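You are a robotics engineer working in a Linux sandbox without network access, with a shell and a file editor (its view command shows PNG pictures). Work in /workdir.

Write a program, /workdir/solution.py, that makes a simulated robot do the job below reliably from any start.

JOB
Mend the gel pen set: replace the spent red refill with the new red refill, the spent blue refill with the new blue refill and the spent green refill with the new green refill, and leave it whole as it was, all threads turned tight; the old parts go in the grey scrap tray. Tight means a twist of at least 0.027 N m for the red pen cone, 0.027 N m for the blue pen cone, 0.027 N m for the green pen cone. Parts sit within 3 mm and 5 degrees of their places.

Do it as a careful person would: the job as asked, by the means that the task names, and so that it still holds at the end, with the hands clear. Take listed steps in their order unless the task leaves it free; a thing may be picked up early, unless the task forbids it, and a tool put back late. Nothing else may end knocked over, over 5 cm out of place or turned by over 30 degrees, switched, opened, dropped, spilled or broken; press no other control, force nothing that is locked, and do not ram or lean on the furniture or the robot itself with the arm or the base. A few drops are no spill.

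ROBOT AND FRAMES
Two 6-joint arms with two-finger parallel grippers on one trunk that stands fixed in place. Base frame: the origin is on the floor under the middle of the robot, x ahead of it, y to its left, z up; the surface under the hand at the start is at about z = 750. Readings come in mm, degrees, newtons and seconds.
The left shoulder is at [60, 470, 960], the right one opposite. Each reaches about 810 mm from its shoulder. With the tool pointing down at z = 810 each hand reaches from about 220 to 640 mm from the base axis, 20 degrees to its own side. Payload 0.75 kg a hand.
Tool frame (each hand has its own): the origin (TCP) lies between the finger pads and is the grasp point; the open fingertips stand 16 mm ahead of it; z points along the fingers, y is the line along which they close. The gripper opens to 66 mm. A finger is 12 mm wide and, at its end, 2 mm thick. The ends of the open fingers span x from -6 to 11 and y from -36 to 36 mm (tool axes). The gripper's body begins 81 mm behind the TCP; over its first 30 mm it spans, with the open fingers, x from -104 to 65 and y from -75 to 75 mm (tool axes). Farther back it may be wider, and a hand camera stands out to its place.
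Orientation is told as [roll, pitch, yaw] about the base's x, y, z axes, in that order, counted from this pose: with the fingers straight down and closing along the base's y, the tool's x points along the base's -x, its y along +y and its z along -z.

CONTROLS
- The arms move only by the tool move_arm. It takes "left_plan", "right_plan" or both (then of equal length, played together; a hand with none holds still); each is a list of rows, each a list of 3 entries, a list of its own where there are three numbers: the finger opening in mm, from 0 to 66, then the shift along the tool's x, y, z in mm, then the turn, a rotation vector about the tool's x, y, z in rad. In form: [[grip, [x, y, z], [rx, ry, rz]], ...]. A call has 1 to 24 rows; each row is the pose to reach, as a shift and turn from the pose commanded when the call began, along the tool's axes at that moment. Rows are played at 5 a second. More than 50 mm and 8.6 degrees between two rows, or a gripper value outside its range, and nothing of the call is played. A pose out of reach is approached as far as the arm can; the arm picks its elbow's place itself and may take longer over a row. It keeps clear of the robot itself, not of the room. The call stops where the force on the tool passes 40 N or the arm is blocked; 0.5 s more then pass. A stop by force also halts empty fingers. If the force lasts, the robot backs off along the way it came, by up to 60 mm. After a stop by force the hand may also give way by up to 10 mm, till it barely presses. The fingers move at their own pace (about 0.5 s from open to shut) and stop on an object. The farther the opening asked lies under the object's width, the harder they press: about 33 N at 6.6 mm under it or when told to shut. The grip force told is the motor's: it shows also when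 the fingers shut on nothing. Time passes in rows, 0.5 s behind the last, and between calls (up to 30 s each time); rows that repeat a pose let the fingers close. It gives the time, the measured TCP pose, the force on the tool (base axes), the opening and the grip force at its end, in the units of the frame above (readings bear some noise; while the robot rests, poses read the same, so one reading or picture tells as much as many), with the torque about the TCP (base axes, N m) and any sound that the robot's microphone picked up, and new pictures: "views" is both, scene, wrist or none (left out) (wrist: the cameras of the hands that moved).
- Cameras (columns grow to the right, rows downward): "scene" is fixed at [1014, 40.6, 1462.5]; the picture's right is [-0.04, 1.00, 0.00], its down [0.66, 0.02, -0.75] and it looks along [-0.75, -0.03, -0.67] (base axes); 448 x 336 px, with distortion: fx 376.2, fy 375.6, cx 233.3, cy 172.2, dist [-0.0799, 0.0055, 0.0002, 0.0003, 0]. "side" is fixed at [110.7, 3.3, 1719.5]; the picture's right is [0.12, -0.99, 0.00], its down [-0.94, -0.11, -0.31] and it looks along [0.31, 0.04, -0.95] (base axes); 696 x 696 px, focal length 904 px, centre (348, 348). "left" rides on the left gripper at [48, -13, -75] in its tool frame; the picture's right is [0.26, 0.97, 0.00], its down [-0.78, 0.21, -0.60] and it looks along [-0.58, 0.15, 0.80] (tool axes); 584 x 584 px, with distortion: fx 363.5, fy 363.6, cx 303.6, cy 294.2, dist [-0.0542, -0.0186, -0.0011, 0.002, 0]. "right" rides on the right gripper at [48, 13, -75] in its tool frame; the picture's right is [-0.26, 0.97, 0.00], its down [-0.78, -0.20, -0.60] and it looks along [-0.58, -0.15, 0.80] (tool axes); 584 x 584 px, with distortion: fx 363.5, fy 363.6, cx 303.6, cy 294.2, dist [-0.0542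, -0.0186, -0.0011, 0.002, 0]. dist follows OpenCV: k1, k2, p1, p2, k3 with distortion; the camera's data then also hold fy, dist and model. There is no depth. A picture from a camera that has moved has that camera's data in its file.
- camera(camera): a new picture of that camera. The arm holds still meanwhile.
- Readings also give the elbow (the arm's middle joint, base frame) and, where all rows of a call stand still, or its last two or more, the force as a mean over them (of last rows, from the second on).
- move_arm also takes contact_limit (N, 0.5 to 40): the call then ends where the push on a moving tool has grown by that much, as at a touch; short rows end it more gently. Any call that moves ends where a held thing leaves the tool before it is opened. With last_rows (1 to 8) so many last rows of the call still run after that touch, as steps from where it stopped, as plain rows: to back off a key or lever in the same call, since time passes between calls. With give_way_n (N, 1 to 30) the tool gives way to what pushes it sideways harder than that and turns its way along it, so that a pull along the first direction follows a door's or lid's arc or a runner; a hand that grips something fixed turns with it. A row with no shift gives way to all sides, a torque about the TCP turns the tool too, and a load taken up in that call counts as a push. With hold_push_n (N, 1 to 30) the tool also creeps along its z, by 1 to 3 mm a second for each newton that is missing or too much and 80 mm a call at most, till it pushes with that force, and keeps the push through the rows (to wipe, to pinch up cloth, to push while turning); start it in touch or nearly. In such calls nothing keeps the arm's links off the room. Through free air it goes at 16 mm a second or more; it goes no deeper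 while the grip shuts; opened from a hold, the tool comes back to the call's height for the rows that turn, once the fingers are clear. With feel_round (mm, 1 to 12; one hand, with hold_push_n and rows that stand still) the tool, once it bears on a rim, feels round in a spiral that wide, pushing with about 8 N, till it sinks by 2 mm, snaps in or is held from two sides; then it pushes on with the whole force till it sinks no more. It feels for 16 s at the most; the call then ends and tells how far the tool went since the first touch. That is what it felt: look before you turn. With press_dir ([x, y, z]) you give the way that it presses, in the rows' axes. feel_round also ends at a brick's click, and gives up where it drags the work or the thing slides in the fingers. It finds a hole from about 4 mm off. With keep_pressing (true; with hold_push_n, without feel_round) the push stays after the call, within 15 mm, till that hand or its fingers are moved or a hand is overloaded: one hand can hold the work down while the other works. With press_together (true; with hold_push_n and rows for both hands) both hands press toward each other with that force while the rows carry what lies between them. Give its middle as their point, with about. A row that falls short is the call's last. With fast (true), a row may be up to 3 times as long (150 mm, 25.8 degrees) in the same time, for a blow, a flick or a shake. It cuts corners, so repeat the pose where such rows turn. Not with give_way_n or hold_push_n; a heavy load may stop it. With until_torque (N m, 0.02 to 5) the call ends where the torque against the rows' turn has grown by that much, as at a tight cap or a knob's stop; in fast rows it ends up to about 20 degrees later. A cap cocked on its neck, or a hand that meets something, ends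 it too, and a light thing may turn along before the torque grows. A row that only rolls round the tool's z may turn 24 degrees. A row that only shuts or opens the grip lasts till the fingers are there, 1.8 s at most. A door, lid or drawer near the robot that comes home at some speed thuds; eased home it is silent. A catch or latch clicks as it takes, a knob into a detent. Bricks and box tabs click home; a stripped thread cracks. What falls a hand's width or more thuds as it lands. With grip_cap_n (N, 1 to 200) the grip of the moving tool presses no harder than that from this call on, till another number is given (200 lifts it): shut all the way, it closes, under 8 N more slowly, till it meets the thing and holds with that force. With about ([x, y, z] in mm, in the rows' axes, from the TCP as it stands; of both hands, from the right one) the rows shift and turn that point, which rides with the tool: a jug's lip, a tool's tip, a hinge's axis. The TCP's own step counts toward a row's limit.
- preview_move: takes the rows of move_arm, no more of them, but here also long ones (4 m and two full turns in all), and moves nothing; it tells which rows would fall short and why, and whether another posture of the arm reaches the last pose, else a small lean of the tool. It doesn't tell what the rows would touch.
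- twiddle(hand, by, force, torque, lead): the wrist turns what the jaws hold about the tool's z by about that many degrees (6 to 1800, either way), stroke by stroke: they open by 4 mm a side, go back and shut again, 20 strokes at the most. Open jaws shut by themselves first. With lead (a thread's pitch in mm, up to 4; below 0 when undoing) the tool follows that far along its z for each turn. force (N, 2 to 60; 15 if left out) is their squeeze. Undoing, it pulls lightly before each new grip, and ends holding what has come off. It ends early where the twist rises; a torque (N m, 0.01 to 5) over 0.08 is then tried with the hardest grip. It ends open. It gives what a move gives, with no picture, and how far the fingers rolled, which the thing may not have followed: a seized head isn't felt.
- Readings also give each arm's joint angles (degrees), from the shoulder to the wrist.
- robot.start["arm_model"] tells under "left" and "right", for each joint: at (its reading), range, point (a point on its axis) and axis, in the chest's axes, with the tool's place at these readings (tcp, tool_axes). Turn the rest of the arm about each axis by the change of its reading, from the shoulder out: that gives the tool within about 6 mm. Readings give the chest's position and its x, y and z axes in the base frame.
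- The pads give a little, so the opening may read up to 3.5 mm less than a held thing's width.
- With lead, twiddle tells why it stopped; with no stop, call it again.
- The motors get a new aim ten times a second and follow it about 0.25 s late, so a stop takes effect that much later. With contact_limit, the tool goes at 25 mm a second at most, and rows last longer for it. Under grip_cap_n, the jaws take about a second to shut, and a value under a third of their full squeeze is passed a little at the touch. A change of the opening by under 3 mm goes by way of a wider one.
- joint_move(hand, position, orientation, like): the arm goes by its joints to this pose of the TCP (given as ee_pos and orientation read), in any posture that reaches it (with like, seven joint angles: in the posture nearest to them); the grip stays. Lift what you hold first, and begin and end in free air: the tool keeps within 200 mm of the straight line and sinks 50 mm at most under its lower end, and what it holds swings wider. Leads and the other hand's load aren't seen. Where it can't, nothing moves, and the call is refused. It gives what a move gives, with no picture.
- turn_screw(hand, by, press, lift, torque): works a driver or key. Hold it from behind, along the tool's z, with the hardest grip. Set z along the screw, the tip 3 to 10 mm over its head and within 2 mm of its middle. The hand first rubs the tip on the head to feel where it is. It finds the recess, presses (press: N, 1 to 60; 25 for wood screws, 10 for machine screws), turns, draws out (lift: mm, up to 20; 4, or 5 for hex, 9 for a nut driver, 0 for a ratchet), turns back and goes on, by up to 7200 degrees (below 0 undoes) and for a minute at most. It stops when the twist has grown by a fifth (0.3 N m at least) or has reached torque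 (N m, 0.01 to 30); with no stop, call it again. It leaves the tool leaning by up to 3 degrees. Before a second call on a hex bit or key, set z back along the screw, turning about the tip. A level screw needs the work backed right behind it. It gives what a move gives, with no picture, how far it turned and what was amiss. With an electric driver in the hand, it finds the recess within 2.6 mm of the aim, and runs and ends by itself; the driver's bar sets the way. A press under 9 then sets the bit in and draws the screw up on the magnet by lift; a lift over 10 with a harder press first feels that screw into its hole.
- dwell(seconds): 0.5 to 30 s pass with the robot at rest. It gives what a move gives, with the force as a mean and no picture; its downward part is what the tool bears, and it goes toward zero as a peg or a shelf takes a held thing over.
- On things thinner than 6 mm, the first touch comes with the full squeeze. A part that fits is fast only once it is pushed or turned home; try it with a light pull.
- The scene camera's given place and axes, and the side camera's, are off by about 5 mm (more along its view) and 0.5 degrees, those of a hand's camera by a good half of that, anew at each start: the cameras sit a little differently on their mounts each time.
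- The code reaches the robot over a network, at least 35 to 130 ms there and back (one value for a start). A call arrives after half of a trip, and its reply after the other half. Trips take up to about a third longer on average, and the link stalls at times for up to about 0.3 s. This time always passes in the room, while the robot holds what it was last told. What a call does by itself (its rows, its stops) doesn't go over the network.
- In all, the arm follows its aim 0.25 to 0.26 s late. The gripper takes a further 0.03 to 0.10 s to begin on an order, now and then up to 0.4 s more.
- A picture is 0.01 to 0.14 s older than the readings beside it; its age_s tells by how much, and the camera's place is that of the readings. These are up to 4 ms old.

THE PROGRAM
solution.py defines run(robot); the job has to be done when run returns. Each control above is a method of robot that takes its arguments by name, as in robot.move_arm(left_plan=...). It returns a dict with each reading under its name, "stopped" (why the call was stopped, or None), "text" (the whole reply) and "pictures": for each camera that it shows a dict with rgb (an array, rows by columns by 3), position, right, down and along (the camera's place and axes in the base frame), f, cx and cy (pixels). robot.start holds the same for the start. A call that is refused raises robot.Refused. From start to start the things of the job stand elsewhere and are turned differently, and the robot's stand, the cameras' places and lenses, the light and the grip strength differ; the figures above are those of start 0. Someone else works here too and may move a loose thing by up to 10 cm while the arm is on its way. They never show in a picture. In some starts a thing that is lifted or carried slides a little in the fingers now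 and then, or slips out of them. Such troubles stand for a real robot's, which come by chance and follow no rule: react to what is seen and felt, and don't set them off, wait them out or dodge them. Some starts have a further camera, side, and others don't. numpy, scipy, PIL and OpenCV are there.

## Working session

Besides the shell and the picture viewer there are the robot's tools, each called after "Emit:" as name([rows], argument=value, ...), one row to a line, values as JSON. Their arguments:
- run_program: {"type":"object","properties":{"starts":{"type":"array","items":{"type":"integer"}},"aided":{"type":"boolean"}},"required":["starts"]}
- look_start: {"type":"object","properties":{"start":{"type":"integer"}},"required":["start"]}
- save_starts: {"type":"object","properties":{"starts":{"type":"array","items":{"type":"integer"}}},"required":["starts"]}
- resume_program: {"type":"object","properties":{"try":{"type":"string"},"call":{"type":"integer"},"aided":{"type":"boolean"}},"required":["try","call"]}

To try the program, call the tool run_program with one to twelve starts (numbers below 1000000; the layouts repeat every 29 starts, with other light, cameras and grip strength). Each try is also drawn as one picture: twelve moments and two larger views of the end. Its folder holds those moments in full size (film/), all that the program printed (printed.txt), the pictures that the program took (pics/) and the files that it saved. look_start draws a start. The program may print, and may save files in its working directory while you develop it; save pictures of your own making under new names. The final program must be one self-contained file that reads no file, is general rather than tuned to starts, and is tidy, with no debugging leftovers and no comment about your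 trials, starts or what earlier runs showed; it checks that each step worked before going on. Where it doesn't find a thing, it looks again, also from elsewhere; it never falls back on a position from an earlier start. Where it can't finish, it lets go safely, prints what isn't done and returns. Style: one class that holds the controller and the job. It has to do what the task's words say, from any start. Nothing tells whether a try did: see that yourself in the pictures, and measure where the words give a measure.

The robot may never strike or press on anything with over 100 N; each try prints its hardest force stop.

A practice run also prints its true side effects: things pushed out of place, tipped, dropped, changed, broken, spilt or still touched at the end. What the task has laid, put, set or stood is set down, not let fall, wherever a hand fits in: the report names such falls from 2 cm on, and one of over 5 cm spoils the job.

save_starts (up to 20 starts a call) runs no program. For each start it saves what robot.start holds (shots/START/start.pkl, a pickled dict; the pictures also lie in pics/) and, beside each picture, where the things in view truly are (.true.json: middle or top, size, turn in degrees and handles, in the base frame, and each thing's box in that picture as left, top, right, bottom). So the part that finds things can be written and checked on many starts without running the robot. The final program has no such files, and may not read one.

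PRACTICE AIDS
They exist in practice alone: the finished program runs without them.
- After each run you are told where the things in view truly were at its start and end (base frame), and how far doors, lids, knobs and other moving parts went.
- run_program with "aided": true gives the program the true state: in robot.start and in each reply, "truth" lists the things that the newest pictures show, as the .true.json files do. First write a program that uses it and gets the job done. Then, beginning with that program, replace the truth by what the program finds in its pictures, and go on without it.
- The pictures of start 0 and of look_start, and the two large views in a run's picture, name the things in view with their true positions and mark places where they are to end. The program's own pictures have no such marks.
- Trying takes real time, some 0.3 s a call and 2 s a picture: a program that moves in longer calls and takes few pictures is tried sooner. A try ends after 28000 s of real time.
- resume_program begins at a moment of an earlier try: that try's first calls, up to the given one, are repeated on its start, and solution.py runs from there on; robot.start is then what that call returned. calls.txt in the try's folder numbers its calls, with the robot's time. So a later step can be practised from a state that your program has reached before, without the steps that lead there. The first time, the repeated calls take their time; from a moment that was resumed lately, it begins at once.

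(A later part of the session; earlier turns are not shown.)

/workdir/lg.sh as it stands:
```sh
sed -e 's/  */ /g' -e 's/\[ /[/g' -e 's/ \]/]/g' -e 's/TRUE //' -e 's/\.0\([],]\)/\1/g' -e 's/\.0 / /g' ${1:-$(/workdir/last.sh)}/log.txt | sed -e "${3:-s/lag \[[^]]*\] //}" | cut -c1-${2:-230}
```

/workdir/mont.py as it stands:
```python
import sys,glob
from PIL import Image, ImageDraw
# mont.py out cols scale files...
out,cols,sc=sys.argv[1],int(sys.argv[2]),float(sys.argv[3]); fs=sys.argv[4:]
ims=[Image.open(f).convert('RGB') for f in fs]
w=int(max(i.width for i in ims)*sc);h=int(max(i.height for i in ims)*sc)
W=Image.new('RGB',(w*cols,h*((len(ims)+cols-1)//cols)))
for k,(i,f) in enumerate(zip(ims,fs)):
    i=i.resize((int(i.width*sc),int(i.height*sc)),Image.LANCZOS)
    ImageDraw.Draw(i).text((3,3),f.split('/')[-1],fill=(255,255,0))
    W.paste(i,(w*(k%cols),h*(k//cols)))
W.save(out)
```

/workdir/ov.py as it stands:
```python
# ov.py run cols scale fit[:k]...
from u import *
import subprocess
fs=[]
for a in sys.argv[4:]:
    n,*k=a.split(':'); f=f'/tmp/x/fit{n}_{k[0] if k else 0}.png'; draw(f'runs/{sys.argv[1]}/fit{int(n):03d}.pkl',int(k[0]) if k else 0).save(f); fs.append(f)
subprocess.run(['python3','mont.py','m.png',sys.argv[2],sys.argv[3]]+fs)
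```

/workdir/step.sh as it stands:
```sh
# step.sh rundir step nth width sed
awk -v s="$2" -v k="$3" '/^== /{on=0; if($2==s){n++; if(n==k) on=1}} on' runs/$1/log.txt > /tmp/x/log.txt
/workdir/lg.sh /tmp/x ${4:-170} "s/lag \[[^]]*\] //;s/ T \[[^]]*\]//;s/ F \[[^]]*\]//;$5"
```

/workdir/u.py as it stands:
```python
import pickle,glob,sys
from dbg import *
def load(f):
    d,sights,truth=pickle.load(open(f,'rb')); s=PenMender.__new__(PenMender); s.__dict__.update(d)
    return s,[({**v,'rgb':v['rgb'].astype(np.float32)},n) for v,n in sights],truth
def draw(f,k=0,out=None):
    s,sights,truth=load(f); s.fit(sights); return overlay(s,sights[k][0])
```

Emit:
run_program(starts=[172,173,174,175,176,177,178,179,180,181,182,183], aided=true)

```text
start 172: the program ran to its end; ended at 1253 s after 1169 calls; force stops 0; side effects: none; picture: runs/037_start172/film.png
truly, at the start (base frame, mm): red pen barrel middle [460.0, 100.0, 827.0], turned -90.0 degrees; new red refill middle [400.0, 200.0, 823.0], turned -90.0 degrees; blue pen barrel middle [460.0, 30.0, 827.0], turned -90.0 degrees; new blue refill middle [400.0, 300.0, 823.0], turned -90.0 degrees; green pen barrel middle [460.0, -40.0, 827.0], turned -90.0 degrees; new green refill middle [400.0, 250.0, 823.0], turned -90.0 degrees; red pen cone middle [460.0, 100.0, 890.0], turned -90.0 degrees; red pen cap middle [460.0, 99.0, 897.0], turned -90.0 degrees; blue pen cone middle [460.0, 30.0, 890.0], turned -90.0 degrees; blue pen cap middle [460.0, 29.0, 897.0], turned -90.0 degrees; green pen cone middle [460.0, -40.0, 890.0], turned -90.0 degrees; green pen cap middle [460.0, -41.0, 897.0], turned -90.0 degrees; spent red refill middle [460.0, 100.0, 839.0], turned -90.0 degrees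; spent green refill middle [460.0, -40.0, 839.0], turned -90.0 degrees; grey scrap tray top [390.0, -205.0, 763.0], turned -90.0 degrees; grey scrap tray middle [390.0, -205.0, 770.0], turned -90.0 degrees
truly, at the end (base frame, mm): red pen barrel middle [460.0, 101.0, 827.0], turned -77.0 degrees; new red refill middle [460.0, 100.0, 839.0], turned -114.0 degrees; blue pen barrel middle [460.0, 31.0, 827.0], turned -80.0 degrees; new blue refill middle [461.0, 31.0, 839.0], turned -143.0 degrees; green pen barrel middle [460.0, -39.0, 827.0], turned -85.0 degrees; new green refill middle [460.0, -40.0, 839.0], turned -139.0 degrees; red pen cone middle [460.0, 101.0, 890.0], turned 88.0 degrees; red pen cap middle [460.0, 99.0, 897.0], turned -89.0 degrees; blue pen cone middle [460.0, 31.0, 890.0], turned 88.0 degrees; blue pen cap middle [460.0, 29.0, 897.0], turned -90.0 degrees; green pen cone middle [460.0, -39.0, 890.0], turned 83.0 degrees; green pen cap middle [460.0, -41.0, 897.0], turned -90.0 degrees; spent red refill middle [390.0, -193.0, 766.0], turned -90.0 degrees; spent blue refill middle [385.0, -207.0, 766.0], turned -90.0 degrees; spent green refill middle [386.0, -221.0, 766.0], turned -90.0 degrees; grey scrap tray top [390.0, -205.0, 763.0], turned -90.0 degrees
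truly, parts that move: pen drawer slides from 0 (shut) to 300 (open) mm: 0 at the start, 0 to 0 on the way, 0 at the end
The red cone is tight: the wrist felt 0.054 N m after 784 degrees.
The blue cone is tight: the wrist felt 0.097 N m after 756 degrees.
The green cone is tight: the wrist felt 0.122 N m after 806 degrees.
The red pen: mended.
The blue pen: mended.
The green pen: mended.

start 173: the program ran to its end; ended at 1204 s after 1104 calls; force stops 0; side effects: none; picture: runs/037_start173/film.png
truly, at the start (base frame, mm): red pen barrel middle [460.0, 150.0, 827.0], turned -90.0 degrees; new red refill middle [400.0, 250.0, 823.0], turned -90.0 degrees; blue pen barrel middle [460.0, 80.0, 827.0], turned -90.0 degrees; new blue refill middle [400.0, 350.0, 823.0], turned -90.0 degrees; green pen barrel middle [460.0, 10.0, 827.0], turned -90.0 degrees; new green refill middle [400.0, 300.0, 823.0], turned -90.0 degrees; red pen cone middle [460.0, 150.0, 890.0], turned -90.0 degrees; red pen cap middle [460.0, 149.0, 897.0], turned -90.0 degrees; blue pen cap middle [460.0, 78.0, 897.0], turned -90.0 degrees; green pen cone middle [460.0, 10.0, 890.0], turned -90.0 degrees; green pen cap middle [460.0, 9.0, 897.0], turned -90.0 degrees; spent red refill middle [460.0, 150.0, 839.0], turned -90.0 degrees; spent blue refill middle [460.0, 80.0, 839.0], turned -90.0 degrees; spent green refill middle [460.0, 10.0, 839.0], turned -90.0 degrees; grey scrap tray top [390.0, -155.0, 763.0], turned -90.0 degrees; grey scrap tray middle [390.0, -155.0, 770.0], turned -90.0 degrees
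truly, at the end (base frame, mm): red pen barrel middle [460.0, 150.0, 827.0], turned -76.0 degrees; new red refill middle [460.0, 150.0, 839.0], turned -124.0 degrees; blue pen barrel middle [461.0, 81.0, 827.0], turned -78.0 degrees; new blue refill middle [461.0, 81.0, 839.0], turned -140.0 degrees; green pen barrel middle [461.0, 11.0, 827.0], turned -81.0 degrees; new green refill middle [461.0, 11.0, 839.0], turned -146.0 degrees; red pen cone middle [460.0, 150.0, 890.0], turned 89.0 degrees; red pen cap middle [460.0, 149.0, 897.0], turned -88.0 degrees; blue pen cone middle [461.0, 81.0, 890.0], turned 89.0 degrees; blue pen cap middle [461.0, 79.0, 897.0], turned -89.0 degrees; green pen cone middle [461.0, 11.0, 890.0], turned 87.0 degrees; green pen cap middle [461.0, 9.0, 897.0], turned -90.0 degrees; spent red refill middle [388.0, -140.0, 766.0], turned -90.0 degrees; spent blue refill middle [388.0, -151.0, 766.0], turned -90.0 degrees; spent green refill middle [388.0, -164.0, 766.0], turned -89.0 degrees; grey scrap tray top [390.0, -155.0, 763.0], turned -90.0 degrees
The red cone is tight: the wrist felt 0.087 N m after 765 degrees.
The blue cone is tight: the wrist felt 0.110 N m after 767 degrees.
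The green cone is tight: the wrist felt 0.101 N m after 775 degrees.
The red pen: mended.
The blue pen: mended.
The green pen: mended.

start 174: the program ran to its end; ended at 1102 s after 1036 calls; force stops 0; side effects: none; picture: runs/037_start174/film.png
truly, at the start (base frame, mm): red pen barrel middle [460.0, 100.0, 827.0], turned -90.0 degrees; new red refill middle [400.0, 200.0, 823.0], turned -90.0 degrees; blue pen barrel middle [460.0, 30.0, 827.0], turned -90.0 degrees; new blue refill middle [400.0, 300.0, 823.0], turned -90.0 degrees; green pen barrel middle [460.0, -40.0, 827.0], turned -90.0 degrees; new green refill middle [400.0, 250.0, 823.0], turned -90.0 degrees; red pen cone middle [460.0, 100.0, 890.0], turned -90.0 degrees; red pen cap middle [460.0, 99.0, 897.0], turned -90.0 degrees; blue pen cone middle [460.0, 30.0, 890.0], turned -90.0 degrees; blue pen cap middle [460.0, 28.0, 897.0], turned -90.0 degrees; green pen cone middle [460.0, -40.0, 890.0], turned -90.0 degrees; green pen cap middle [460.0, -41.0, 897.0], turned -90.0 degrees; spent red refill middle [460.0, 100.0, 839.0], turned -90.0 degrees; spent blue refill middle [460.0, 30.0, 839.0], turned -90.0 degrees; spent green refill middle [460.0, -40.0, 839.0], turned -90.0 degrees; grey scrap tray top [390.0, -205.0, 763.0], turned -90.0 degrees
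truly, at the end (base frame, mm): red pen barrel middle [461.0, 101.0, 827.0], turned -79.0 degrees; new red refill middle [461.0, 100.0, 839.0], turned -111.0 degrees; blue pen barrel middle [460.0, 31.0, 827.0], turned -82.0 degrees; new blue refill middle [460.0, 31.0, 839.0], turned -141.0 degrees; green pen barrel middle [460.0, -40.0, 827.0], turned -85.0 degrees; new green refill middle [460.0, -40.0, 839.0], turned -135.0 degrees; red pen cone middle [461.0, 101.0, 890.0], turned 88.0 degrees; red pen cap middle [461.0, 99.0, 897.0], turned -89.0 degrees; blue pen cone middle [460.0, 31.0, 890.0], turned 89.0 degrees; blue pen cap middle [460.0, 29.0, 897.0], turned -90.0 degrees; green pen cone middle [460.0, -40.0, 890.0], turned 88.0 degrees; green pen cap middle [460.0, -41.0, 897.0], turned -91.0 degrees; spent red refill middle [395.0, -192.0, 766.0], turned -90.0 degrees; spent blue refill middle [390.0, -211.0, 765.0], turned -90.0 degrees; spent green refill middle [389.0, -219.0, 766.0], turned -89.0 degrees; grey scrap tray top [390.0, -205.0, 763.0], turned -90.0 degrees
The red cone is tight: the wrist felt 0.081 N m after 791 degrees.
The blue cone is tight: the wrist felt 0.108 N m after 757 degrees.
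The green cone is tight: the wrist felt 0.091 N m after 782 degrees.
The red pen: mended.
The blue pen: mended.
The green pen: mended.

start 175: the program ran to its end; ended at 2111 s after 1326 calls; force stops 0; side effects: gel green spent was dropped, not set down; picture: runs/037_start175/film.png
truly, at the start (base frame, mm): red pen barrel middle [460.0, 0.0, 827.0], turned -90.0 degrees; new red refill middle [400.0, 100.0, 823.0], turned -90.0 degrees; blue pen barrel middle [460.0, -70.0, 827.0], turned -90.0 degrees; new blue refill middle [400.0, 200.0, 823.0], turned -90.0 degrees; green pen barrel middle [460.0, -140.0, 827.0], turned -90.0 degrees; new green refill middle [400.0, 150.0, 823.0], turned -90.0 degrees; red pen cone middle [460.0, 0.0, 890.0], turned -90.0 degrees; red pen cap middle [460.0, -1.0, 897.0], turned -90.0 degrees; blue pen cone middle [460.0, -70.0, 890.0], turned -90.0 degrees; blue pen cap middle [460.0, -72.0, 897.0], turned -90.0 degrees; green pen cone middle [460.0, -140.0, 890.0], turned -90.0 degrees; green pen cap middle [460.0, -141.0, 897.0], turned -90.0 degrees; spent red refill middle [460.0, 0.0, 839.0], turned -90.0 degrees; spent blue refill middle [460.0, -70.0, 839.0], turned -90.0 degrees; spent green refill middle [460.0, -140.0, 839.0], turned -90.0 degrees; grey scrap tray top [390.0, -305.0, 763.0], turned -90.0 degrees
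truly, at the end (base frame, mm): red pen barrel middle [461.0, 1.0, 827.0], turned -81.0 degrees; new red refill middle [400.0, 100.0, 823.0], turned -90.0 degrees; blue pen barrel middle [461.0, -69.0, 827.0], turned -86.0 degrees; new blue refill middle [400.0, 200.0, 823.0], turned -90.0 degrees; green pen barrel middle [461.0, -139.0, 827.0], turned -101.0 degrees; new green refill middle [400.0, 150.0, 823.0], turned -90.0 degrees; red pen cone middle [284.0, 169.0, 768.0], turned 106.0 degrees; red pen cap middle [284.0, 218.0, 777.0], turned -68.0 degrees; blue pen cone middle [257.0, 140.0, 768.0], turned 111.0 degrees; blue pen cap middle [242.0, 269.0, 755.0], turned -168.0 degrees; green pen cone middle [305.0, 136.0, 768.0], turned 122.0 degrees; green pen cap middle [265.0, 269.0, 757.0], turned 0.0 degrees; spent red refill middle [460.0, 2.0, 839.0], turned -84.0 degrees; spent blue refill middle [461.0, -68.0, 839.0], turned -86.0 degrees; spent green refill middle [454.0, -202.0, 798.0], turned 171.0 degrees; grey scrap tray top [390.0, -305.0, 763.0], turned -90.0 degrees
Trouble with the red pen: the fingers miss the red spent refill.
Trouble with the red pen: the fingers miss the red spent refill.
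Trouble with the red pen: the fingers miss the red spent refill.
Trouble with the red pen: the fingers miss the red spent refill.
Trouble with the red pen: the fingers miss the red spent refill.
Trouble with the red pen: the fingers miss the red spent refill.
Trouble with the red pen: the fingers miss the red spent refill.
Trouble with the red pen: the fingers miss the red spent refill.
Trouble with the red pen: the fingers miss the red spent refill.
Trouble with the blue pen: the blue cap is not where it was.
Trouble with the blue pen: the fingers miss the blue spent refill.
Trouble with the blue pen: the fingers miss the blue spent refill.
Trouble with the blue pen: the fingers miss the blue spent refill.
Trouble with the blue pen: the fingers miss the blue spent refill.
Trouble with the blue pen: the fingers miss the blue spent refill.
Trouble with the blue pen: the fingers miss the blue spent refill.
Trouble with the blue pen: the fingers miss the blue spent refill.
Trouble with the blue pen: the fingers miss the blue spent refill.
Trouble with the green pen: the green cap is not where it was.
Trouble with the green pen: the fingers miss the green spent refill.
Trouble with the green pen: the fingers miss the green spent refill.
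Trouble with the green pen: the fingers miss the green spent refill.
Trouble with the green pen: the fingers miss the green spent refill.
Trouble with the green pen: the fingers miss the green spent refill.
Trouble with the green pen: the fingers miss the green spent refill.
Trouble with the green pen: the fingers miss the green spent refill.
Trouble with the green pen: the green spent refill has left the fingers.
The red pen: the spent refill is not in the tray; the new refill is not in the pen; the cone is not tight; the cap is not snapped on.
The blue pen: the spent refill is not in the tray; the new refill is not in the pen; the cone is not tight; the cap is not snapped on.
The green pen: the spent refill is not in the tray; the new refill is not in the pen; the cone is not tight; the cap is not snapped on.

start 176: the program ran to its end; ended at 1147 s after 1035 calls; force stops 0; side effects: none; picture: runs/037_start176/film.png
truly, at the start (base frame, mm): red pen barrel middle [460.0, 150.0, 827.0], turned -90.0 degrees; new red refill middle [400.0, 250.0, 823.0], turned -90.0 degrees; blue pen barrel middle [460.0, 80.0, 827.0], turned -90.0 degrees; new blue refill middle [400.0, 350.0, 823.0], turned -90.0 degrees; green pen barrel middle [460.0, 10.0, 827.0], turned -90.0 degrees; new green refill middle [400.0, 300.0, 823.0], turned -90.0 degrees; red pen cone middle [460.0, 150.0, 890.0], turned -90.0 degrees; red pen cap middle [460.0, 149.0, 897.0], turned -90.0 degrees; blue pen cone middle [460.0, 80.0, 890.0], turned -90.0 degrees; blue pen cap middle [460.0, 79.0, 897.0], turned -90.0 degrees; green pen cone middle [460.0, 10.0, 890.0], turned -90.0 degrees; green pen cap middle [460.0, 9.0, 897.0], turned -90.0 degrees; spent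 red refill middle [460.0, 150.0, 839.0], turned -90.0 degrees; spent blue refill middle [460.0, 80.0, 839.0], turned -90.0 degrees; spent green refill middle [460.0, 10.0, 839.0], turned -90.0 degrees; grey scrap tray top [390.0, -155.0, 763.0], turned -90.0 degrees
truly, at the end (base frame, mm): red pen barrel middle [460.0, 150.0, 827.0], turned -75.0 degrees; new red refill middle [461.0, 151.0, 839.0], turned -121.0 degrees; blue pen barrel middle [460.0, 81.0, 827.0], turned -79.0 degrees; new blue refill middle [461.0, 80.0, 839.0], turned -137.0 degrees; green pen barrel middle [460.0, 11.0, 827.0], turned -82.0 degrees; new green refill middle [460.0, 11.0, 839.0], turned -143.0 degrees; red pen cone middle [460.0, 150.0, 890.0], turned 91.0 degrees; red pen cap middle [460.0, 149.0, 897.0], turned -90.0 degrees; blue pen cone middle [460.0, 81.0, 890.0], turned 89.0 degrees; blue pen cap middle [460.0, 79.0, 897.0], turned -89.0 degrees; green pen cone middle [460.0, 11.0, 890.0], turned 95.0 degrees; green pen cap middle [461.0, 9.0, 897.0], turned -84.0 degrees; spent red refill middle [389.0, -136.0, 766.0], turned -90.0 degrees; spent blue refill middle [390.0, -154.0, 766.0], turned -90.0 degrees; spent green refill middle [390.0, -166.0, 766.0], turned -90.0 degrees; grey scrap tray top [390.0, -155.0, 763.0], turned -90.0 degrees
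The red cone is tight: the wrist felt 0.053 N m after 826 degrees.
The blue cone is tight: the wrist felt 0.080 N m after 784 degrees.
The green cone is tight: the wrist felt 0.103 N m after 841 degrees.
The red pen: mended.
The blue pen: mended.
The green pen: mended.

start 177: the program ran to its end; ended at 1291 s after 1125 calls; force stops 0; side effects: none; picture: runs/037_start177/film.png
truly, at the start (base frame, mm): red pen barrel middle [460.0, 100.0, 827.0], turned -90.0 degrees; new red refill middle [400.0, 200.0, 823.0], turned -90.0 degrees; blue pen barrel middle [460.0, 30.0, 827.0], turned -90.0 degrees; new blue refill middle [400.0, 300.0, 823.0], turned -90.0 degrees; green pen barrel middle [460.0, -40.0, 827.0], turned -90.0 degrees; new green refill middle [400.0, 250.0, 823.0], turned -90.0 degrees; red pen cone middle [460.0, 100.0, 890.0], turned -90.0 degrees; red pen cap middle [460.0, 99.0, 897.0], turned -90.0 degrees; blue pen cone middle [460.0, 30.0, 890.0], turned -90.0 degrees; blue pen cap middle [460.0, 28.0, 897.0], turned -90.0 degrees; green pen cone middle [460.0, -40.0, 890.0], turned -90.0 degrees; green pen cap middle [460.0, -41.0, 897.0], turned -90.0 degrees; spent red refill middle [460.0, 100.0, 839.0], turned -90.0 degrees; spent blue refill middle [460.0, 30.0, 839.0], turned -90.0 degrees; spent green refill middle [460.0, -40.0, 839.0], turned -90.0 degrees; grey scrap tray top [390.0, -205.0, 763.0], turned -90.0 degrees
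truly, at the end (base frame, mm): red pen barrel middle [460.0, 100.0, 827.0], turned -77.0 degrees; new red refill middle [460.0, 101.0, 839.0], turned -114.0 degrees; blue pen barrel middle [461.0, 31.0, 827.0], turned -81.0 degrees; new blue refill middle [461.0, 31.0, 839.0], turned -142.0 degrees; green pen barrel middle [460.0, -39.0, 827.0], turned -85.0 degrees; new green refill middle [460.0, -40.0, 839.0], turned -133.0 degrees; red pen cone middle [460.0, 100.0, 890.0], turned 89.0 degrees; red pen cap middle [460.0, 99.0, 897.0], turned -89.0 degrees; blue pen cone middle [461.0, 31.0, 890.0], turned 88.0 degrees; blue pen cap middle [461.0, 29.0, 897.0], turned -90.0 degrees; green pen cone middle [460.0, -39.0, 890.0], turned 75.0 degrees; green pen cap middle [460.0, -41.0, 897.0], turned -91.0 degrees; spent red refill middle [394.0, -188.0, 766.0], turned -90.0 degrees; spent blue refill middle [388.0, -208.0, 766.0], turned -93.0 degrees; spent green refill middle [386.0, -223.0, 766.0], turned 85.0 degrees; grey scrap tray top [390.0, -205.0, 763.0], turned -90.0 degrees
The red cone is tight: the wrist felt 0.136 N m after 780 degrees.
The blue cone is tight: the wrist felt 0.091 N m after 758 degrees.
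The green cone is tight: the wrist felt 0.087 N m after 772 degrees.
The red pen: mended.
The blue pen: mended.
The green pen: mended.

start 178: the program ran to its end; ended at 2591 s after 2027 calls; force stops 0; side effects: gel red is still touched; gel red does not stay where it was left; gel red refill does not stay where it was left; picture: runs/037_start178/film.png
truly, at the start (base frame, mm): red pen barrel middle [460.0, 150.0, 827.0], turned -90.0 degrees; new red refill middle [400.0, 250.0, 823.0], turned -90.0 degrees; blue pen barrel middle [460.0, 80.0, 827.0], turned -90.0 degrees; new blue refill middle [400.0, 350.0, 823.0], turned -90.0 degrees; green pen barrel middle [460.0, 10.0, 827.0], turned -90.0 degrees; new green refill middle [400.0, 300.0, 823.0], turned -90.0 degrees; red pen cone middle [460.0, 150.0, 890.0], turned -90.0 degrees; red pen cap middle [460.0, 149.0, 897.0], turned -90.0 degrees; blue pen cone middle [460.0, 80.0, 890.0], turned -90.0 degrees; blue pen cap middle [460.0, 78.0, 897.0], turned -90.0 degrees; green pen cone middle [460.0, 10.0, 890.0], turned -90.0 degrees; green pen cap middle [460.0, 9.0, 897.0], turned -90.0 degrees; spent red refill middle [460.0, 150.0, 839.0], turned -90.0 degrees; spent blue refill middle [460.0, 80.0, 839.0], turned -90.0 degrees; spent green refill middle [460.0, 10.0, 839.0], turned -90.0 degrees; grey scrap tray top [390.0, -155.0, 763.0], turned -90.0 degrees
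truly, at the end (base frame, mm): red pen barrel middle [436.0, 114.0, 928.0], turned -8.0 degrees; new red refill middle [433.0, 106.0, 936.0], turned 13.0 degrees; blue pen barrel middle [460.0, 80.0, 827.0], turned -90.0 degrees; new blue refill middle [400.0, 350.0, 823.0], turned -90.0 degrees; green pen barrel middle [460.0, 10.0, 827.0], turned -90.0 degrees; new green refill middle [400.0, 300.0, 823.0], turned -90.0 degrees; red pen cone middle [257.0, 99.0, 768.0], turned 96.0 degrees; red pen cap middle [285.0, 222.0, 777.0], turned -81.0 degrees; blue pen cone middle [460.0, 80.0, 890.0], turned -90.0 degrees; blue pen cap middle [460.0, 79.0, 897.0], turned -90.0 degrees; green pen cone middle [460.0, 10.0, 890.0], turned -90.0 degrees; green pen cap middle [460.0, 9.0, 897.0], turned -90.0 degrees; spent red refill middle [392.0, -146.0, 766.0], turned -89.0 degrees; spent blue refill middle [460.0, 80.0, 839.0], turned -90.0 degrees; spent green refill middle [460.0, 10.0, 839.0], turned -90.0 degrees; grey scrap tray top [390.0, -155.0, 763.0], turned -90.0 degrees
Trouble with the red pen: the red cone is not where it was.
Trouble with the red pen: the red cone is not where it was.
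Trouble with the red pen: the red cone is not where it was.
Trouble with the red pen: the red barrel does not reach the board.
Trouble with the red pen: the red barrel does not reach the board.
Trouble with the red pen: the red barrel does not reach the board.
Trouble with the red pen: the red barrel does not reach the board.
Trouble with the red pen: the red barrel does not reach the board.
Trouble with the red pen: the red barrel does not reach the board.
Trouble with the red pen: the red barrel does not go into place.
Trouble with the red pen: the red barrel does not go into place.
Trouble with the red pen: row 1 steps farther than a row can; nothing moved.
Trouble with the red pen: the pen stand is not found.
Stopping: the red pen cannot be put down.
The right hand does not get clear: row 1 steps farther than a row can; nothing moved.
The red pen: the cone is not tight; the cap is not snapped on; the pen is not in the stand.
The blue pen: the spent refill is not in the tray; the new refill is not in the pen; the cone is not tight; the cap is not snapped on.
The green pen: the spent refill is not in the tray; the new refill is not in the pen; the cone is not tight; the cap is not snapped on.

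start 179: the program ran to its end; ended at 1269 s after 1159 calls; force stops 0; side effects: none; picture: runs/037_start179/film.png
truly, at the start (base frame, mm): red pen barrel middle [460.0, 100.0, 827.0], turned -90.0 degrees; new red refill middle [400.0, 200.0, 823.0], turned -90.0 degrees; blue pen barrel middle [460.0, 30.0, 827.0], turned -90.0 degrees; new blue refill middle [400.0, 300.0, 823.0], turned -90.0 degrees; green pen barrel middle [460.0, -40.0, 827.0], turned -90.0 degrees; new green refill middle [400.0, 250.0, 823.0], turned -90.0 degrees; red pen cone middle [460.0, 100.0, 890.0], turned -90.0 degrees; red pen cap middle [460.0, 99.0, 897.0], turned -90.0 degrees; blue pen cone middle [460.0, 30.0, 890.0], turned -90.0 degrees; blue pen cap middle [460.0, 29.0, 897.0], turned -90.0 degrees; green pen cone middle [460.0, -40.0, 890.0], turned -90.0 degrees; green pen cap middle [460.0, -41.0, 897.0], turned -90.0 degrees; spent red refill middle [460.0, 100.0, 839.0], turned -90.0 degrees; spent green refill middle [460.0, -40.0, 839.0], turned -90.0 degrees; grey scrap tray top [390.0, -205.0, 763.0], turned -90.0 degrees; grey scrap tray middle [390.0, -205.0, 770.0], turned -90.0 degrees
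truly, at the end (base frame, mm): red pen barrel middle [461.0, 101.0, 827.0], turned -77.0 degrees; new red refill middle [461.0, 101.0, 839.0], turned -106.0 degrees; blue pen barrel middle [460.0, 31.0, 827.0], turned -80.0 degrees; new blue refill middle [460.0, 31.0, 839.0], turned -142.0 degrees; green pen barrel middle [461.0, -39.0, 827.0], turned -84.0 degrees; new green refill middle [461.0, -39.0, 839.0], turned -141.0 degrees; red pen cone middle [461.0, 101.0, 890.0], turned 89.0 degrees; red pen cap middle [461.0, 100.0, 897.0], turned -90.0 degrees; blue pen cone middle [460.0, 31.0, 890.0], turned 90.0 degrees; blue pen cap middle [460.0, 30.0, 897.0], turned -90.0 degrees; green pen cone middle [461.0, -39.0, 890.0], turned 86.0 degrees; green pen cap middle [461.0, -41.0, 897.0], turned -90.0 degrees; spent red refill middle [392.0, -187.0, 766.0], turned -90.0 degrees; spent blue refill middle [392.0, -197.0, 766.0], turned -91.0 degrees; spent green refill middle [391.0, -211.0, 766.0], turned -90.0 degrees; grey scrap tray top [390.0, -205.0, 763.0], turned -90.0 degrees
The red cone is tight: the wrist felt 0.106 N m after 809 degrees.
The blue cone is tight: the wrist felt 0.061 N m after 784 degrees.
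The green cone is tight: the wrist felt 0.094 N m after 770 degrees.
The red pen: mended.
The blue pen: mended.
The green pen: mended.

start 180: the program ran to its end; ended at 1211 s after 1046 calls; force stops 0; side effects: none; picture: runs/037_start180/film.png
truly, at the start (base frame, mm): red pen barrel middle [460.0, 100.0, 827.0], turned -90.0 degrees; new red refill middle [400.0, 200.0, 823.0], turned -90.0 degrees; blue pen barrel middle [460.0, 30.0, 827.0], turned -90.0 degrees; new blue refill middle [400.0, 300.0, 823.0], turned -90.0 degrees; green pen barrel middle [460.0, -40.0, 827.0], turned -90.0 degrees; new green refill middle [400.0, 250.0, 823.0], turned -90.0 degrees; red pen cone middle [460.0, 100.0, 890.0], turned -90.0 degrees; red pen cap middle [460.0, 99.0, 897.0], turned -90.0 degrees; blue pen cone middle [460.0, 30.0, 890.0], turned -90.0 degrees; blue pen cap middle [460.0, 29.0, 897.0], turned -90.0 degrees; green pen cone middle [460.0, -40.0, 890.0], turned -90.0 degrees; green pen cap middle [460.0, -41.0, 897.0], turned -90.0 degrees; spent blue refill middle [460.0, 30.0, 839.0], turned -90.0 degrees; spent green refill middle [460.0, -40.0, 839.0], turned -90.0 degrees; grey scrap tray top [390.0, -205.0, 763.0], turned -90.0 degrees; gel pen work board middle [400.0, 30.0, 774.0], turned -90.0 degrees
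truly, at the end (base frame, mm): red pen barrel middle [461.0, 100.0, 827.0], turned -78.0 degrees; new red refill middle [461.0, 101.0, 839.0], turned -118.0 degrees; blue pen barrel middle [460.0, 31.0, 827.0], turned -82.0 degrees; new blue refill middle [461.0, 31.0, 839.0], turned -144.0 degrees; green pen barrel middle [461.0, -40.0, 827.0], turned -86.0 degrees; new green refill middle [461.0, -40.0, 839.0], turned -137.0 degrees; red pen cone middle [461.0, 100.0, 890.0], turned 90.0 degrees; red pen cap middle [461.0, 99.0, 897.0], turned -88.0 degrees; blue pen cone middle [460.0, 31.0, 890.0], turned 86.0 degrees; blue pen cap middle [460.0, 30.0, 897.0], turned -90.0 degrees; green pen cone middle [461.0, -40.0, 890.0], turned 86.0 degrees; green pen cap middle [461.0, -41.0, 897.0], turned -89.0 degrees; spent red refill middle [396.0, -191.0, 765.0], turned -90.0 degrees; spent blue refill middle [393.0, -199.0, 766.0], turned -92.0 degrees; spent green refill middle [392.0, -214.0, 766.0], turned -89.0 degrees; grey scrap tray top [390.0, -205.0, 763.0], turned -90.0 degrees
The red cone is tight: the wrist felt 0.101 N m after 784 degrees.
The blue cone is tight: the wrist felt 0.110 N m after 775 degrees.
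The green cone is tight: the wrist felt 0.078 N m after 780 degrees.
The red pen: mended.
The blue pen: mended.
The green pen: mended.

start 181: the program ran to its end; ended at 1231 s after 1130 calls; force stops 0; side effects: none; picture: runs/037_start181/film.png
truly, at the start (base frame, mm): red pen barrel middle [460.0, 100.0, 827.0], turned -90.0 degrees; new red refill middle [400.0, 200.0, 823.0], turned -90.0 degrees; blue pen barrel middle [460.0, 30.0, 827.0], turned -90.0 degrees; new blue refill middle [400.0, 300.0, 823.0], turned -90.0 degrees; green pen barrel middle [460.0, -40.0, 827.0], turned -90.0 degrees; new green refill middle [400.0, 250.0, 823.0], turned -90.0 degrees; red pen cone middle [460.0, 100.0, 890.0], turned -90.0 degrees; red pen cap middle [460.0, 99.0, 897.0], turned -90.0 degrees; blue pen cone middle [460.0, 30.0, 890.0], turned -90.0 degrees; blue pen cap middle [460.0, 29.0, 897.0], turned -90.0 degrees; green pen cone middle [460.0, -40.0, 890.0], turned -90.0 degrees; green pen cap middle [460.0, -41.0, 897.0], turned -90.0 degrees; spent red refill middle [460.0, 100.0, 839.0], turned -90.0 degrees; spent blue refill middle [460.0, 30.0, 839.0], turned -90.0 degrees; spent green refill middle [460.0, -40.0, 839.0], turned -90.0 degrees; grey scrap tray top [390.0, -205.0, 763.0], turned -90.0 degrees
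truly, at the end (base frame, mm): red pen barrel middle [461.0, 100.0, 827.0], turned -80.0 degrees; new red refill middle [461.0, 100.0, 839.0], turned -116.0 degrees; blue pen barrel middle [461.0, 31.0, 827.0], turned -80.0 degrees; new blue refill middle [461.0, 31.0, 839.0], turned -141.0 degrees; green pen barrel middle [460.0, -39.0, 827.0], turned -84.0 degrees; new green refill middle [460.0, -40.0, 839.0], turned -138.0 degrees; red pen cone middle [461.0, 100.0, 890.0], turned 94.0 degrees; red pen cap middle [461.0, 99.0, 897.0], turned -86.0 degrees; blue pen cone middle [461.0, 31.0, 890.0], turned 89.0 degrees; blue pen cap middle [461.0, 29.0, 897.0], turned -90.0 degrees; green pen cone middle [460.0, -39.0, 890.0], turned 83.0 degrees; green pen cap middle [460.0, -41.0, 897.0], turned -88.0 degrees; spent red refill middle [394.0, -188.0, 766.0], turned -90.0 degrees; spent blue refill middle [391.0, -201.0, 766.0], turned -88.0 degrees; spent green refill middle [387.0, -220.0, 766.0], turned -95.0 degrees; grey scrap tray top [390.0, -205.0, 763.0], turned -90.0 degrees
The red cone is tight: the wrist felt 0.066 N m after 764 degrees.
The blue cone is tight: the wrist felt 0.120 N m after 774 degrees.
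The green cone is tight: the wrist felt 0.056 N m after 766 degrees.
The red pen: mended.
The blue pen: mended.
The green pen: mended.

start 182: the program ran to its end; ended at 1235 s after 1199 calls; force stops 0; side effects: none; picture: runs/037_start182/film.png
truly, at the start (base frame, mm): red pen barrel middle [460.0, 100.0, 827.0], turned -90.0 degrees; new red refill middle [400.0, 200.0, 823.0], turned -90.0 degrees; blue pen barrel middle [460.0, 30.0, 827.0], turned -90.0 degrees; new blue refill middle [400.0, 300.0, 823.0], turned -90.0 degrees; green pen barrel middle [460.0, -40.0, 827.0], turned -90.0 degrees; new green refill middle [400.0, 250.0, 823.0], turned -90.0 degrees; red pen cone middle [460.0, 100.0, 890.0], turned -90.0 degrees; red pen cap middle [460.0, 99.0, 897.0], turned -90.0 degrees; blue pen cone middle [460.0, 30.0, 890.0], turned -90.0 degrees; blue pen cap middle [460.0, 29.0, 897.0], turned -90.0 degrees; green pen cone middle [460.0, -40.0, 890.0], turned -90.0 degrees; green pen cap middle [460.0, -41.0, 897.0], turned -90.0 degrees; spent red refill middle [460.0, 100.0, 839.0], turned -90.0 degrees; spent blue refill middle [460.0, 30.0, 839.0], turned -90.0 degrees; spent green refill middle [460.0, -40.0, 839.0], turned -90.0 degrees; grey scrap tray top [390.0, -205.0, 763.0], turned -90.0 degrees
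truly, at the end (base frame, mm): red pen barrel middle [461.0, 100.0, 827.0], turned -77.0 degrees; new red refill middle [461.0, 100.0, 839.0], turned -113.0 degrees; blue pen barrel middle [460.0, 31.0, 827.0], turned -81.0 degrees; new blue refill middle [460.0, 30.0, 839.0], turned -141.0 degrees; green pen barrel middle [460.0, -40.0, 827.0], turned -84.0 degrees; new green refill middle [460.0, -39.0, 839.0], turned -133.0 degrees; red pen cone middle [461.0, 100.0, 890.0], turned 110.0 degrees; red pen cap middle [461.0, 99.0, 897.0], turned -92.0 degrees; blue pen cone middle [460.0, 31.0, 890.0], turned 92.0 degrees; blue pen cap middle [460.0, 29.0, 897.0], turned -90.0 degrees; green pen cone middle [460.0, -40.0, 890.0], turned 89.0 degrees; green pen cap middle [460.0, -41.0, 897.0], turned -91.0 degrees; spent red refill middle [391.0, -186.0, 766.0], turned -89.0 degrees; spent blue refill middle [390.0, -202.0, 766.0], turned -90.0 degrees; spent green refill middle [393.0, -215.0, 766.0], turned -90.0 degrees; grey scrap tray top [390.0, -205.0, 763.0], turned -90.0 degrees
The red cone is tight: the wrist felt 0.069 N m after 767 degrees.
The blue cone is tight: the wrist felt 0.079 N m after 774 degrees.
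The green cone is tight: the wrist felt 0.109 N m after 773 degrees.
The red pen: mended.
The blue pen: mended.
The green pen: mended.

start 183: the program ran to its end; ended at 1235 s after 1045 calls; force stops 0; side effects: none; picture: runs/037_start183/film.png
truly, at the start (base frame, mm): red pen barrel middle [460.0, 0.0, 827.0], turned -90.0 degrees; new red refill middle [400.0, 100.0, 823.0], turned -90.0 degrees; blue pen barrel middle [460.0, -70.0, 827.0], turned -90.0 degrees; new blue refill middle [400.0, 200.0, 823.0], turned -90.0 degrees; green pen barrel middle [460.0, -140.0, 827.0], turned -90.0 degrees; new green refill middle [400.0, 150.0, 823.0], turned -90.0 degrees; red pen cone middle [460.0, 0.0, 890.0], turned -90.0 degrees; red pen cap middle [460.0, -1.0, 897.0], turned -90.0 degrees; blue pen cone middle [460.0, -70.0, 890.0], turned -90.0 degrees; blue pen cap middle [460.0, -72.0, 897.0], turned -90.0 degrees; green pen cone middle [460.0, -140.0, 890.0], turned -90.0 degrees; green pen cap middle [460.0, -141.0, 897.0], turned -90.0 degrees; spent red refill middle [460.0, 0.0, 839.0], turned -90.0 degrees; spent blue refill middle [460.0, -70.0, 839.0], turned -90.0 degrees; spent green refill middle [460.0, -140.0, 839.0], turned -90.0 degrees; grey scrap tray top [390.0, -305.0, 763.0], turned -90.0 degrees
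truly, at the end (base frame, mm): red pen barrel middle [461.0, 1.0, 827.0], turned -82.0 degrees; new red refill middle [461.0, 1.0, 839.0], turned -113.0 degrees; blue pen barrel middle [460.0, -70.0, 827.0], turned -86.0 degrees; new blue refill middle [460.0, -70.0, 839.0], turned -126.0 degrees; green pen barrel middle [460.0, -139.0, 827.0], turned -92.0 degrees; new green refill middle [461.0, -140.0, 839.0], turned -128.0 degrees; red pen cone middle [461.0, 1.0, 890.0], turned 91.0 degrees; red pen cap middle [461.0, -1.0, 897.0], turned -90.0 degrees; blue pen cone middle [460.0, -70.0, 890.0], turned 90.0 degrees; blue pen cap middle [460.0, -71.0, 897.0], turned -93.0 degrees; green pen cone middle [461.0, -139.0, 890.0], turned 87.0 degrees; green pen cap middle [460.0, -141.0, 897.0], turned -93.0 degrees; spent red refill middle [393.0, -293.0, 766.0], turned -90.0 degrees; spent blue refill middle [393.0, -304.0, 766.0], turned -89.0 degrees; spent green refill middle [393.0, -319.0, 766.0], turned -89.0 degrees; grey scrap tray top [390.0, -305.0, 763.0], turned -90.0 degrees
The red cone is tight: the wrist felt 0.113 N m after 772 degrees.
The blue cone is tight: the wrist felt 0.119 N m after 806 degrees.
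The green cone is tight: the wrist felt 0.065 N m after 785 degrees.
The red pen: mended.
The blue pen: mended.
The green pen: mended.
```

```bash
cd /workdir; ./step.sh 037_start175 draw_spent 1 170; ./step.sh 037_start175 draw_spent 2 170 | tail -22; echo; grep -h "fingersr" runs/03[457]*/log.txt | awk '{for(i=1;i<=NF;i++) if($i=="w" && $(i+1)<5) print $(i+1),$(i+2)}' | sort -n | awk '{printf "%s/%s ",$1,$2}'
```

```text
== draw_spent red
169 move r t 198.9 p [457.1 0.7 899.2] B -6.3 w 19.6 0.1 
 fit048 L:rbarr 31/32 L:stan 50/56 L:bcap 21/24 L:gcap 24/24 L:left 52/68 R:rbarr 33/34 R:rspen 7/9
 red barrel [460, 0, 827] y -85 t 0 est mid [467.1 5.7 827.5] tilt [0. -0.3]
 red spent [460, 0, 839] y -85 t 0 est mid [467.1 5.6 838.9] tilt [0. -0.3]
172 move r t 200.3 p [455.8 -0.1 899.5] B -6.2 w 19.6 0.1 
173 steer r t 201.2 p [456.1 0.9 901.2] B -5.4 w 19.6 0 
 miss [0.9 -0.6 -0.6] steps 2
174 fingersr t 202.6 p [456.7 0.2 901.6] B -0.5 w 0 28.9 
175 fingersr t 204.1 p [456.7 0. 901.8] B -2.9 w 20 0 
MARK 10_draw_spent call 175
PRINT Trouble with the red pen: the fingers miss the red spent refill.
== draw_spent red
192 swing l t 242.9 p [300.7 261.9 1014.1] B 0.8 w 65.7 0 
194 swing r t 249.5 p [410.7 -29.7 952.1] B 2 w 25.8 0.1 
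195 move r t 251.2 p [428.6 -19.4 857.9] B 3.1 w 25.8 0.1 
 fit053 R:rbarr 24/34 R:stan 35/43 R:bbarr 14/15
 red barrel [460, 1, 827] y -85 t 0 est mid [468.5 5.9 827.4] tilt [0. -0.2]
197 move r t 252.7 p [458.4 1.1 853.1] B 2.7 w 25.8 0 
199 swing l t 259.8 p [426.9 110.9 953.9] B 1 w 65.7 0 
200 move r t 261.5 p [459.3 1.1 899.7] B -6.1 w 25.8 0.1 
 fit054 L:rbarr 25/31 L:stan 50/56 L:bcap 11/24 L:gcap 24/24 L:left 42/68 R:rbarr 31/34 R:rspen 4/9
 red barrel [460, 1, 827] y -85 t 0 est mid [467.8 6.3 827.4] tilt [0. -0.1]
 red spent [460, 1, 839] y -86 t 0 est mid [467.8 6.3 838.8] tilt [0. -0.1]
 miss [-1.2 -0.2 0.9] steps 0
203 fingersr t 263.7 p [458. 2.4 899.9] B 0.1 w 0.2 32.1 
204 fingersr t 265.2 p [458. 2.4 900.] B -0.4 w 25.9 0 
MARK 12_draw_spent call 204
PRINT Trouble with the red pen: the fingers miss the red spent refill.

0.0/25.2 0.0/26.0 0.0/27.7 0.0/28.1 0.0/28.9 0.0/31.1 0.0/32.3 0.1/30.6 0.1/31.2 0.1/31.8 0.1/32.3 0.1/32.7 0.1/33.2 0.2/31.3 0.2/32.1 0.2/32.3 0.2/32.5 0.2/32.7 0.2/33.5 0.3/32.6 0.3/32.7 0.3/33.1 0.4/32.6 0.4/33.3 0.5/32.7 0.6/31.2 1.8/28.3 1.8/33.8 1.9/25.7 1.9/30.3 1.9/30.9 1.9/33.1 1.9/33.1 2.0/26.1 2.0/27.0 2.0/32.0 2.0/32.7 2.0/32.8 2.0/32.9 2.0/33.0 2.0/33.2 2.0/33.3 2.1/25.7 2.1/26.6 2.1/26.8 2.1/26.8 2.1/27.0 2.1/27.9 2.1/27.9 2.1/28.3 2.1/28.3 2.1/32.8 2.1/32.8 2.1/32.8 2.1/32.9 2.1/32.9 2.1/33.0 2.1/33.0 2.1/33.0 2.1/33.0 2.1/33.0 2.1/33.0 2.1/33.0 2.1/33.1 2.1/33.4 2.1/33.4 2.1/33.6 2.1/33.8 2.1/33.9 2.2/25.5 2.2/25.6 2.2/26.0 2.2/26.0 2.2/26.6 2.2/26.7 2.2/26.8 2.2/26.9 2.2/27.3 2.2/27.3 2.2/28.4 2.2/28.8 2.2/28.9 2.2/29.2 2.2/29.7 2.2/29.9 2.2/31.4 2.2/32.8 2.2/32.8 2.2/32.9 2.2/32.9 2.2/33.0 2.2/33.1 2.2/33.1 2.2/33.1 2.3/23.9 2.3/23.9 2.3/24.1 2.3/24.2 2.3/24.2 2.3/25.2 2.3/26.1 2.3/26.8 2.3/28.1 2.3/29.3 2.3/29.7 2.3/29.8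 2.3/31.1 2.3/31.5 2.3/32.4 2.3/33.3 2.4/25.0 2.4/28.0 2.4/29.5 2.4/31.3 2.4/31.5 2.5/26.2 2.5/30.1 2.6/24.1 2.6/25.7 2.6/26.3 2.6/31.9 2.7/24.8 4.7/33.1 
```

```bash
cd /workdir && python3 ov.py 037_start175 4 0.42 48:0 48:1 54:0 54:1 && cp m.png /tmp/x/m1.png; F=$(awk '/^== draw_spent/{on=1} on&&/fit[0-9]/{print substr($1,4);exit}' runs/037_start183/log.txt); python3 ov.py 037_start183 4 0.42 $F:0 $F:1 && python3 mont.py m.png 1 1 /tmp/x/m1.png m.png; ./step.sh 037_start183 draw_spent 1 170 | head -9; grep -c . runs/037_start175/log.txt; grep "fingersr" runs/037_start175/log.txt | cut -c1-60,150-200 | awk '{print $1,$(NF-2),$(NF-1),$NF}' | tr '\n' ';'
```

```text
== draw_spent red
131 swing l t 165.2 p [418.2 104.2 953.9] B -0.9 w 65.7 0.1 
132 move r t 166.6 p [452.4 -6.1 898.9] B -7.4 w 19.8 0 
 fit034 L:rbarr 30/32 L:stan 51/56 L:bcap 24/24 L:gcap 24/24 L:left 49/68 R:rbarr 30/34 R:bbarr 6/7 R:rspen 7/9
 red barrel [460, 0, 827] y -84 t 0 est mid [463.1 -0.8 827.4] tilt [-0.1 -0.5]
 red spent [460, 0, 839] y -84 t 0 est mid [463.1 -1. 838.9] tilt [-0.1 -0.5]
135 move r t 167.9 p [452.3 -6.1 899.9] B -4.9 w 19.8 0.1 
 miss [0.6 -0.4 0.7] steps 1
136 fingersr t 169.3 p [452.5 -6.3 900.3] B 0.3 w 2 33.3 
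1913
20 0.3 -0.4 -0;166 0.3 -0.4 0;174 0.2 -0.5 -0;175 0.1 -0.5 -0;179 0.1 -0.5 -0;203 0.2 -0.4 -0;204 0.4 -0.3 -0;208 0.3 -0.4 -0;234 0.2 -0.6 0;235 0.2 -0.5 0;239 0.3 -0.5 0;264 0.3 -0.5 0;265 0.4 -0.5 -0;269 0.4 -0.5 -0;295 0.1 -0.6 0;296 0.2 -0.5 0;300 0.2 -0.6 0;324 0.2 -0.4 0;325 0.2 -0.5 0;329 0.2 -0.5 0;354 0.4 -0.3 0;355 0.4 -0.2 0;359 0.4 -0.2 0;387 0. -0.4 -0;388 [-0. -0.4 0;392 0.1 -0.4 0;417 0.3 -0.6 0;418 0.3 -0.7 0;422 0.3 -0.6 0;442 0.7 -0.2 -0;598 0.1 -0.2 0;608 0.3 -0.4 0;609 0.3 -0.4 0;613 0.3 -0.4 0;637 0.4 -0.3 0;638 0.3 -0.4 0;642 0.4 -0.4 0;681 0.2 -0.1 -0;682 0.2 -0.2 -0;686 0.2 -0.1 -0;710 0.3 -0.2 -0;711 0.1 -0.3 0;715 0.2 -0.3 -0;740 0.2 -0.4 0;741 0.3 -0.3 0;745 0.3 -0.3 0;774 0.3 -0.6 -0;775 0.4 -0.5 -0;779 0.3 -0.5 -0;809 0.2 -0.5 0;810 0.1 -0.6 0;814 0.1 -0.6 0;850 0.4 -0.4 -0;851 0.3 -0.6 0;854 0.4 -0.2 0;855 0.3 -0.2 0;859 0.3 -0.2 0;879 [ 0.3 -0.3;1076 [ 0.3 -0.;1084 [ 0.3 -0.;1085 [ 0.3 -0.;1089 [ 0.4 -0.;1112 [ 0.2 -0.;1113 [ 0.2 -0.;1119 [ 0.3 -0.;1120 [ 0.2 -0.;1124 [ 0.2 -0.;1153 [ 0.3 -0.;1154 [ 0.3 -0.;1158 [ 0.4 -0.;1183 [ 0.3 0.;1184 [ 0.2 0.;1188 [ 0.2 0.;1211 [ 0.2 -0.;1212 [ 0.3 -0.;1216 [ 0.2 -0.;1244 [ 0.1 -0.;1245 [ 0.1 -0.;1249 [ 0.1 -0.;1274 [ 0.4 -0.;1275 [ 0.3 -0.;1279 [ 0.4 -0.;1307 [ 0.2 -0.;1313 lag [-0.3 -0.;1326 lag [-0.4 0.;
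```

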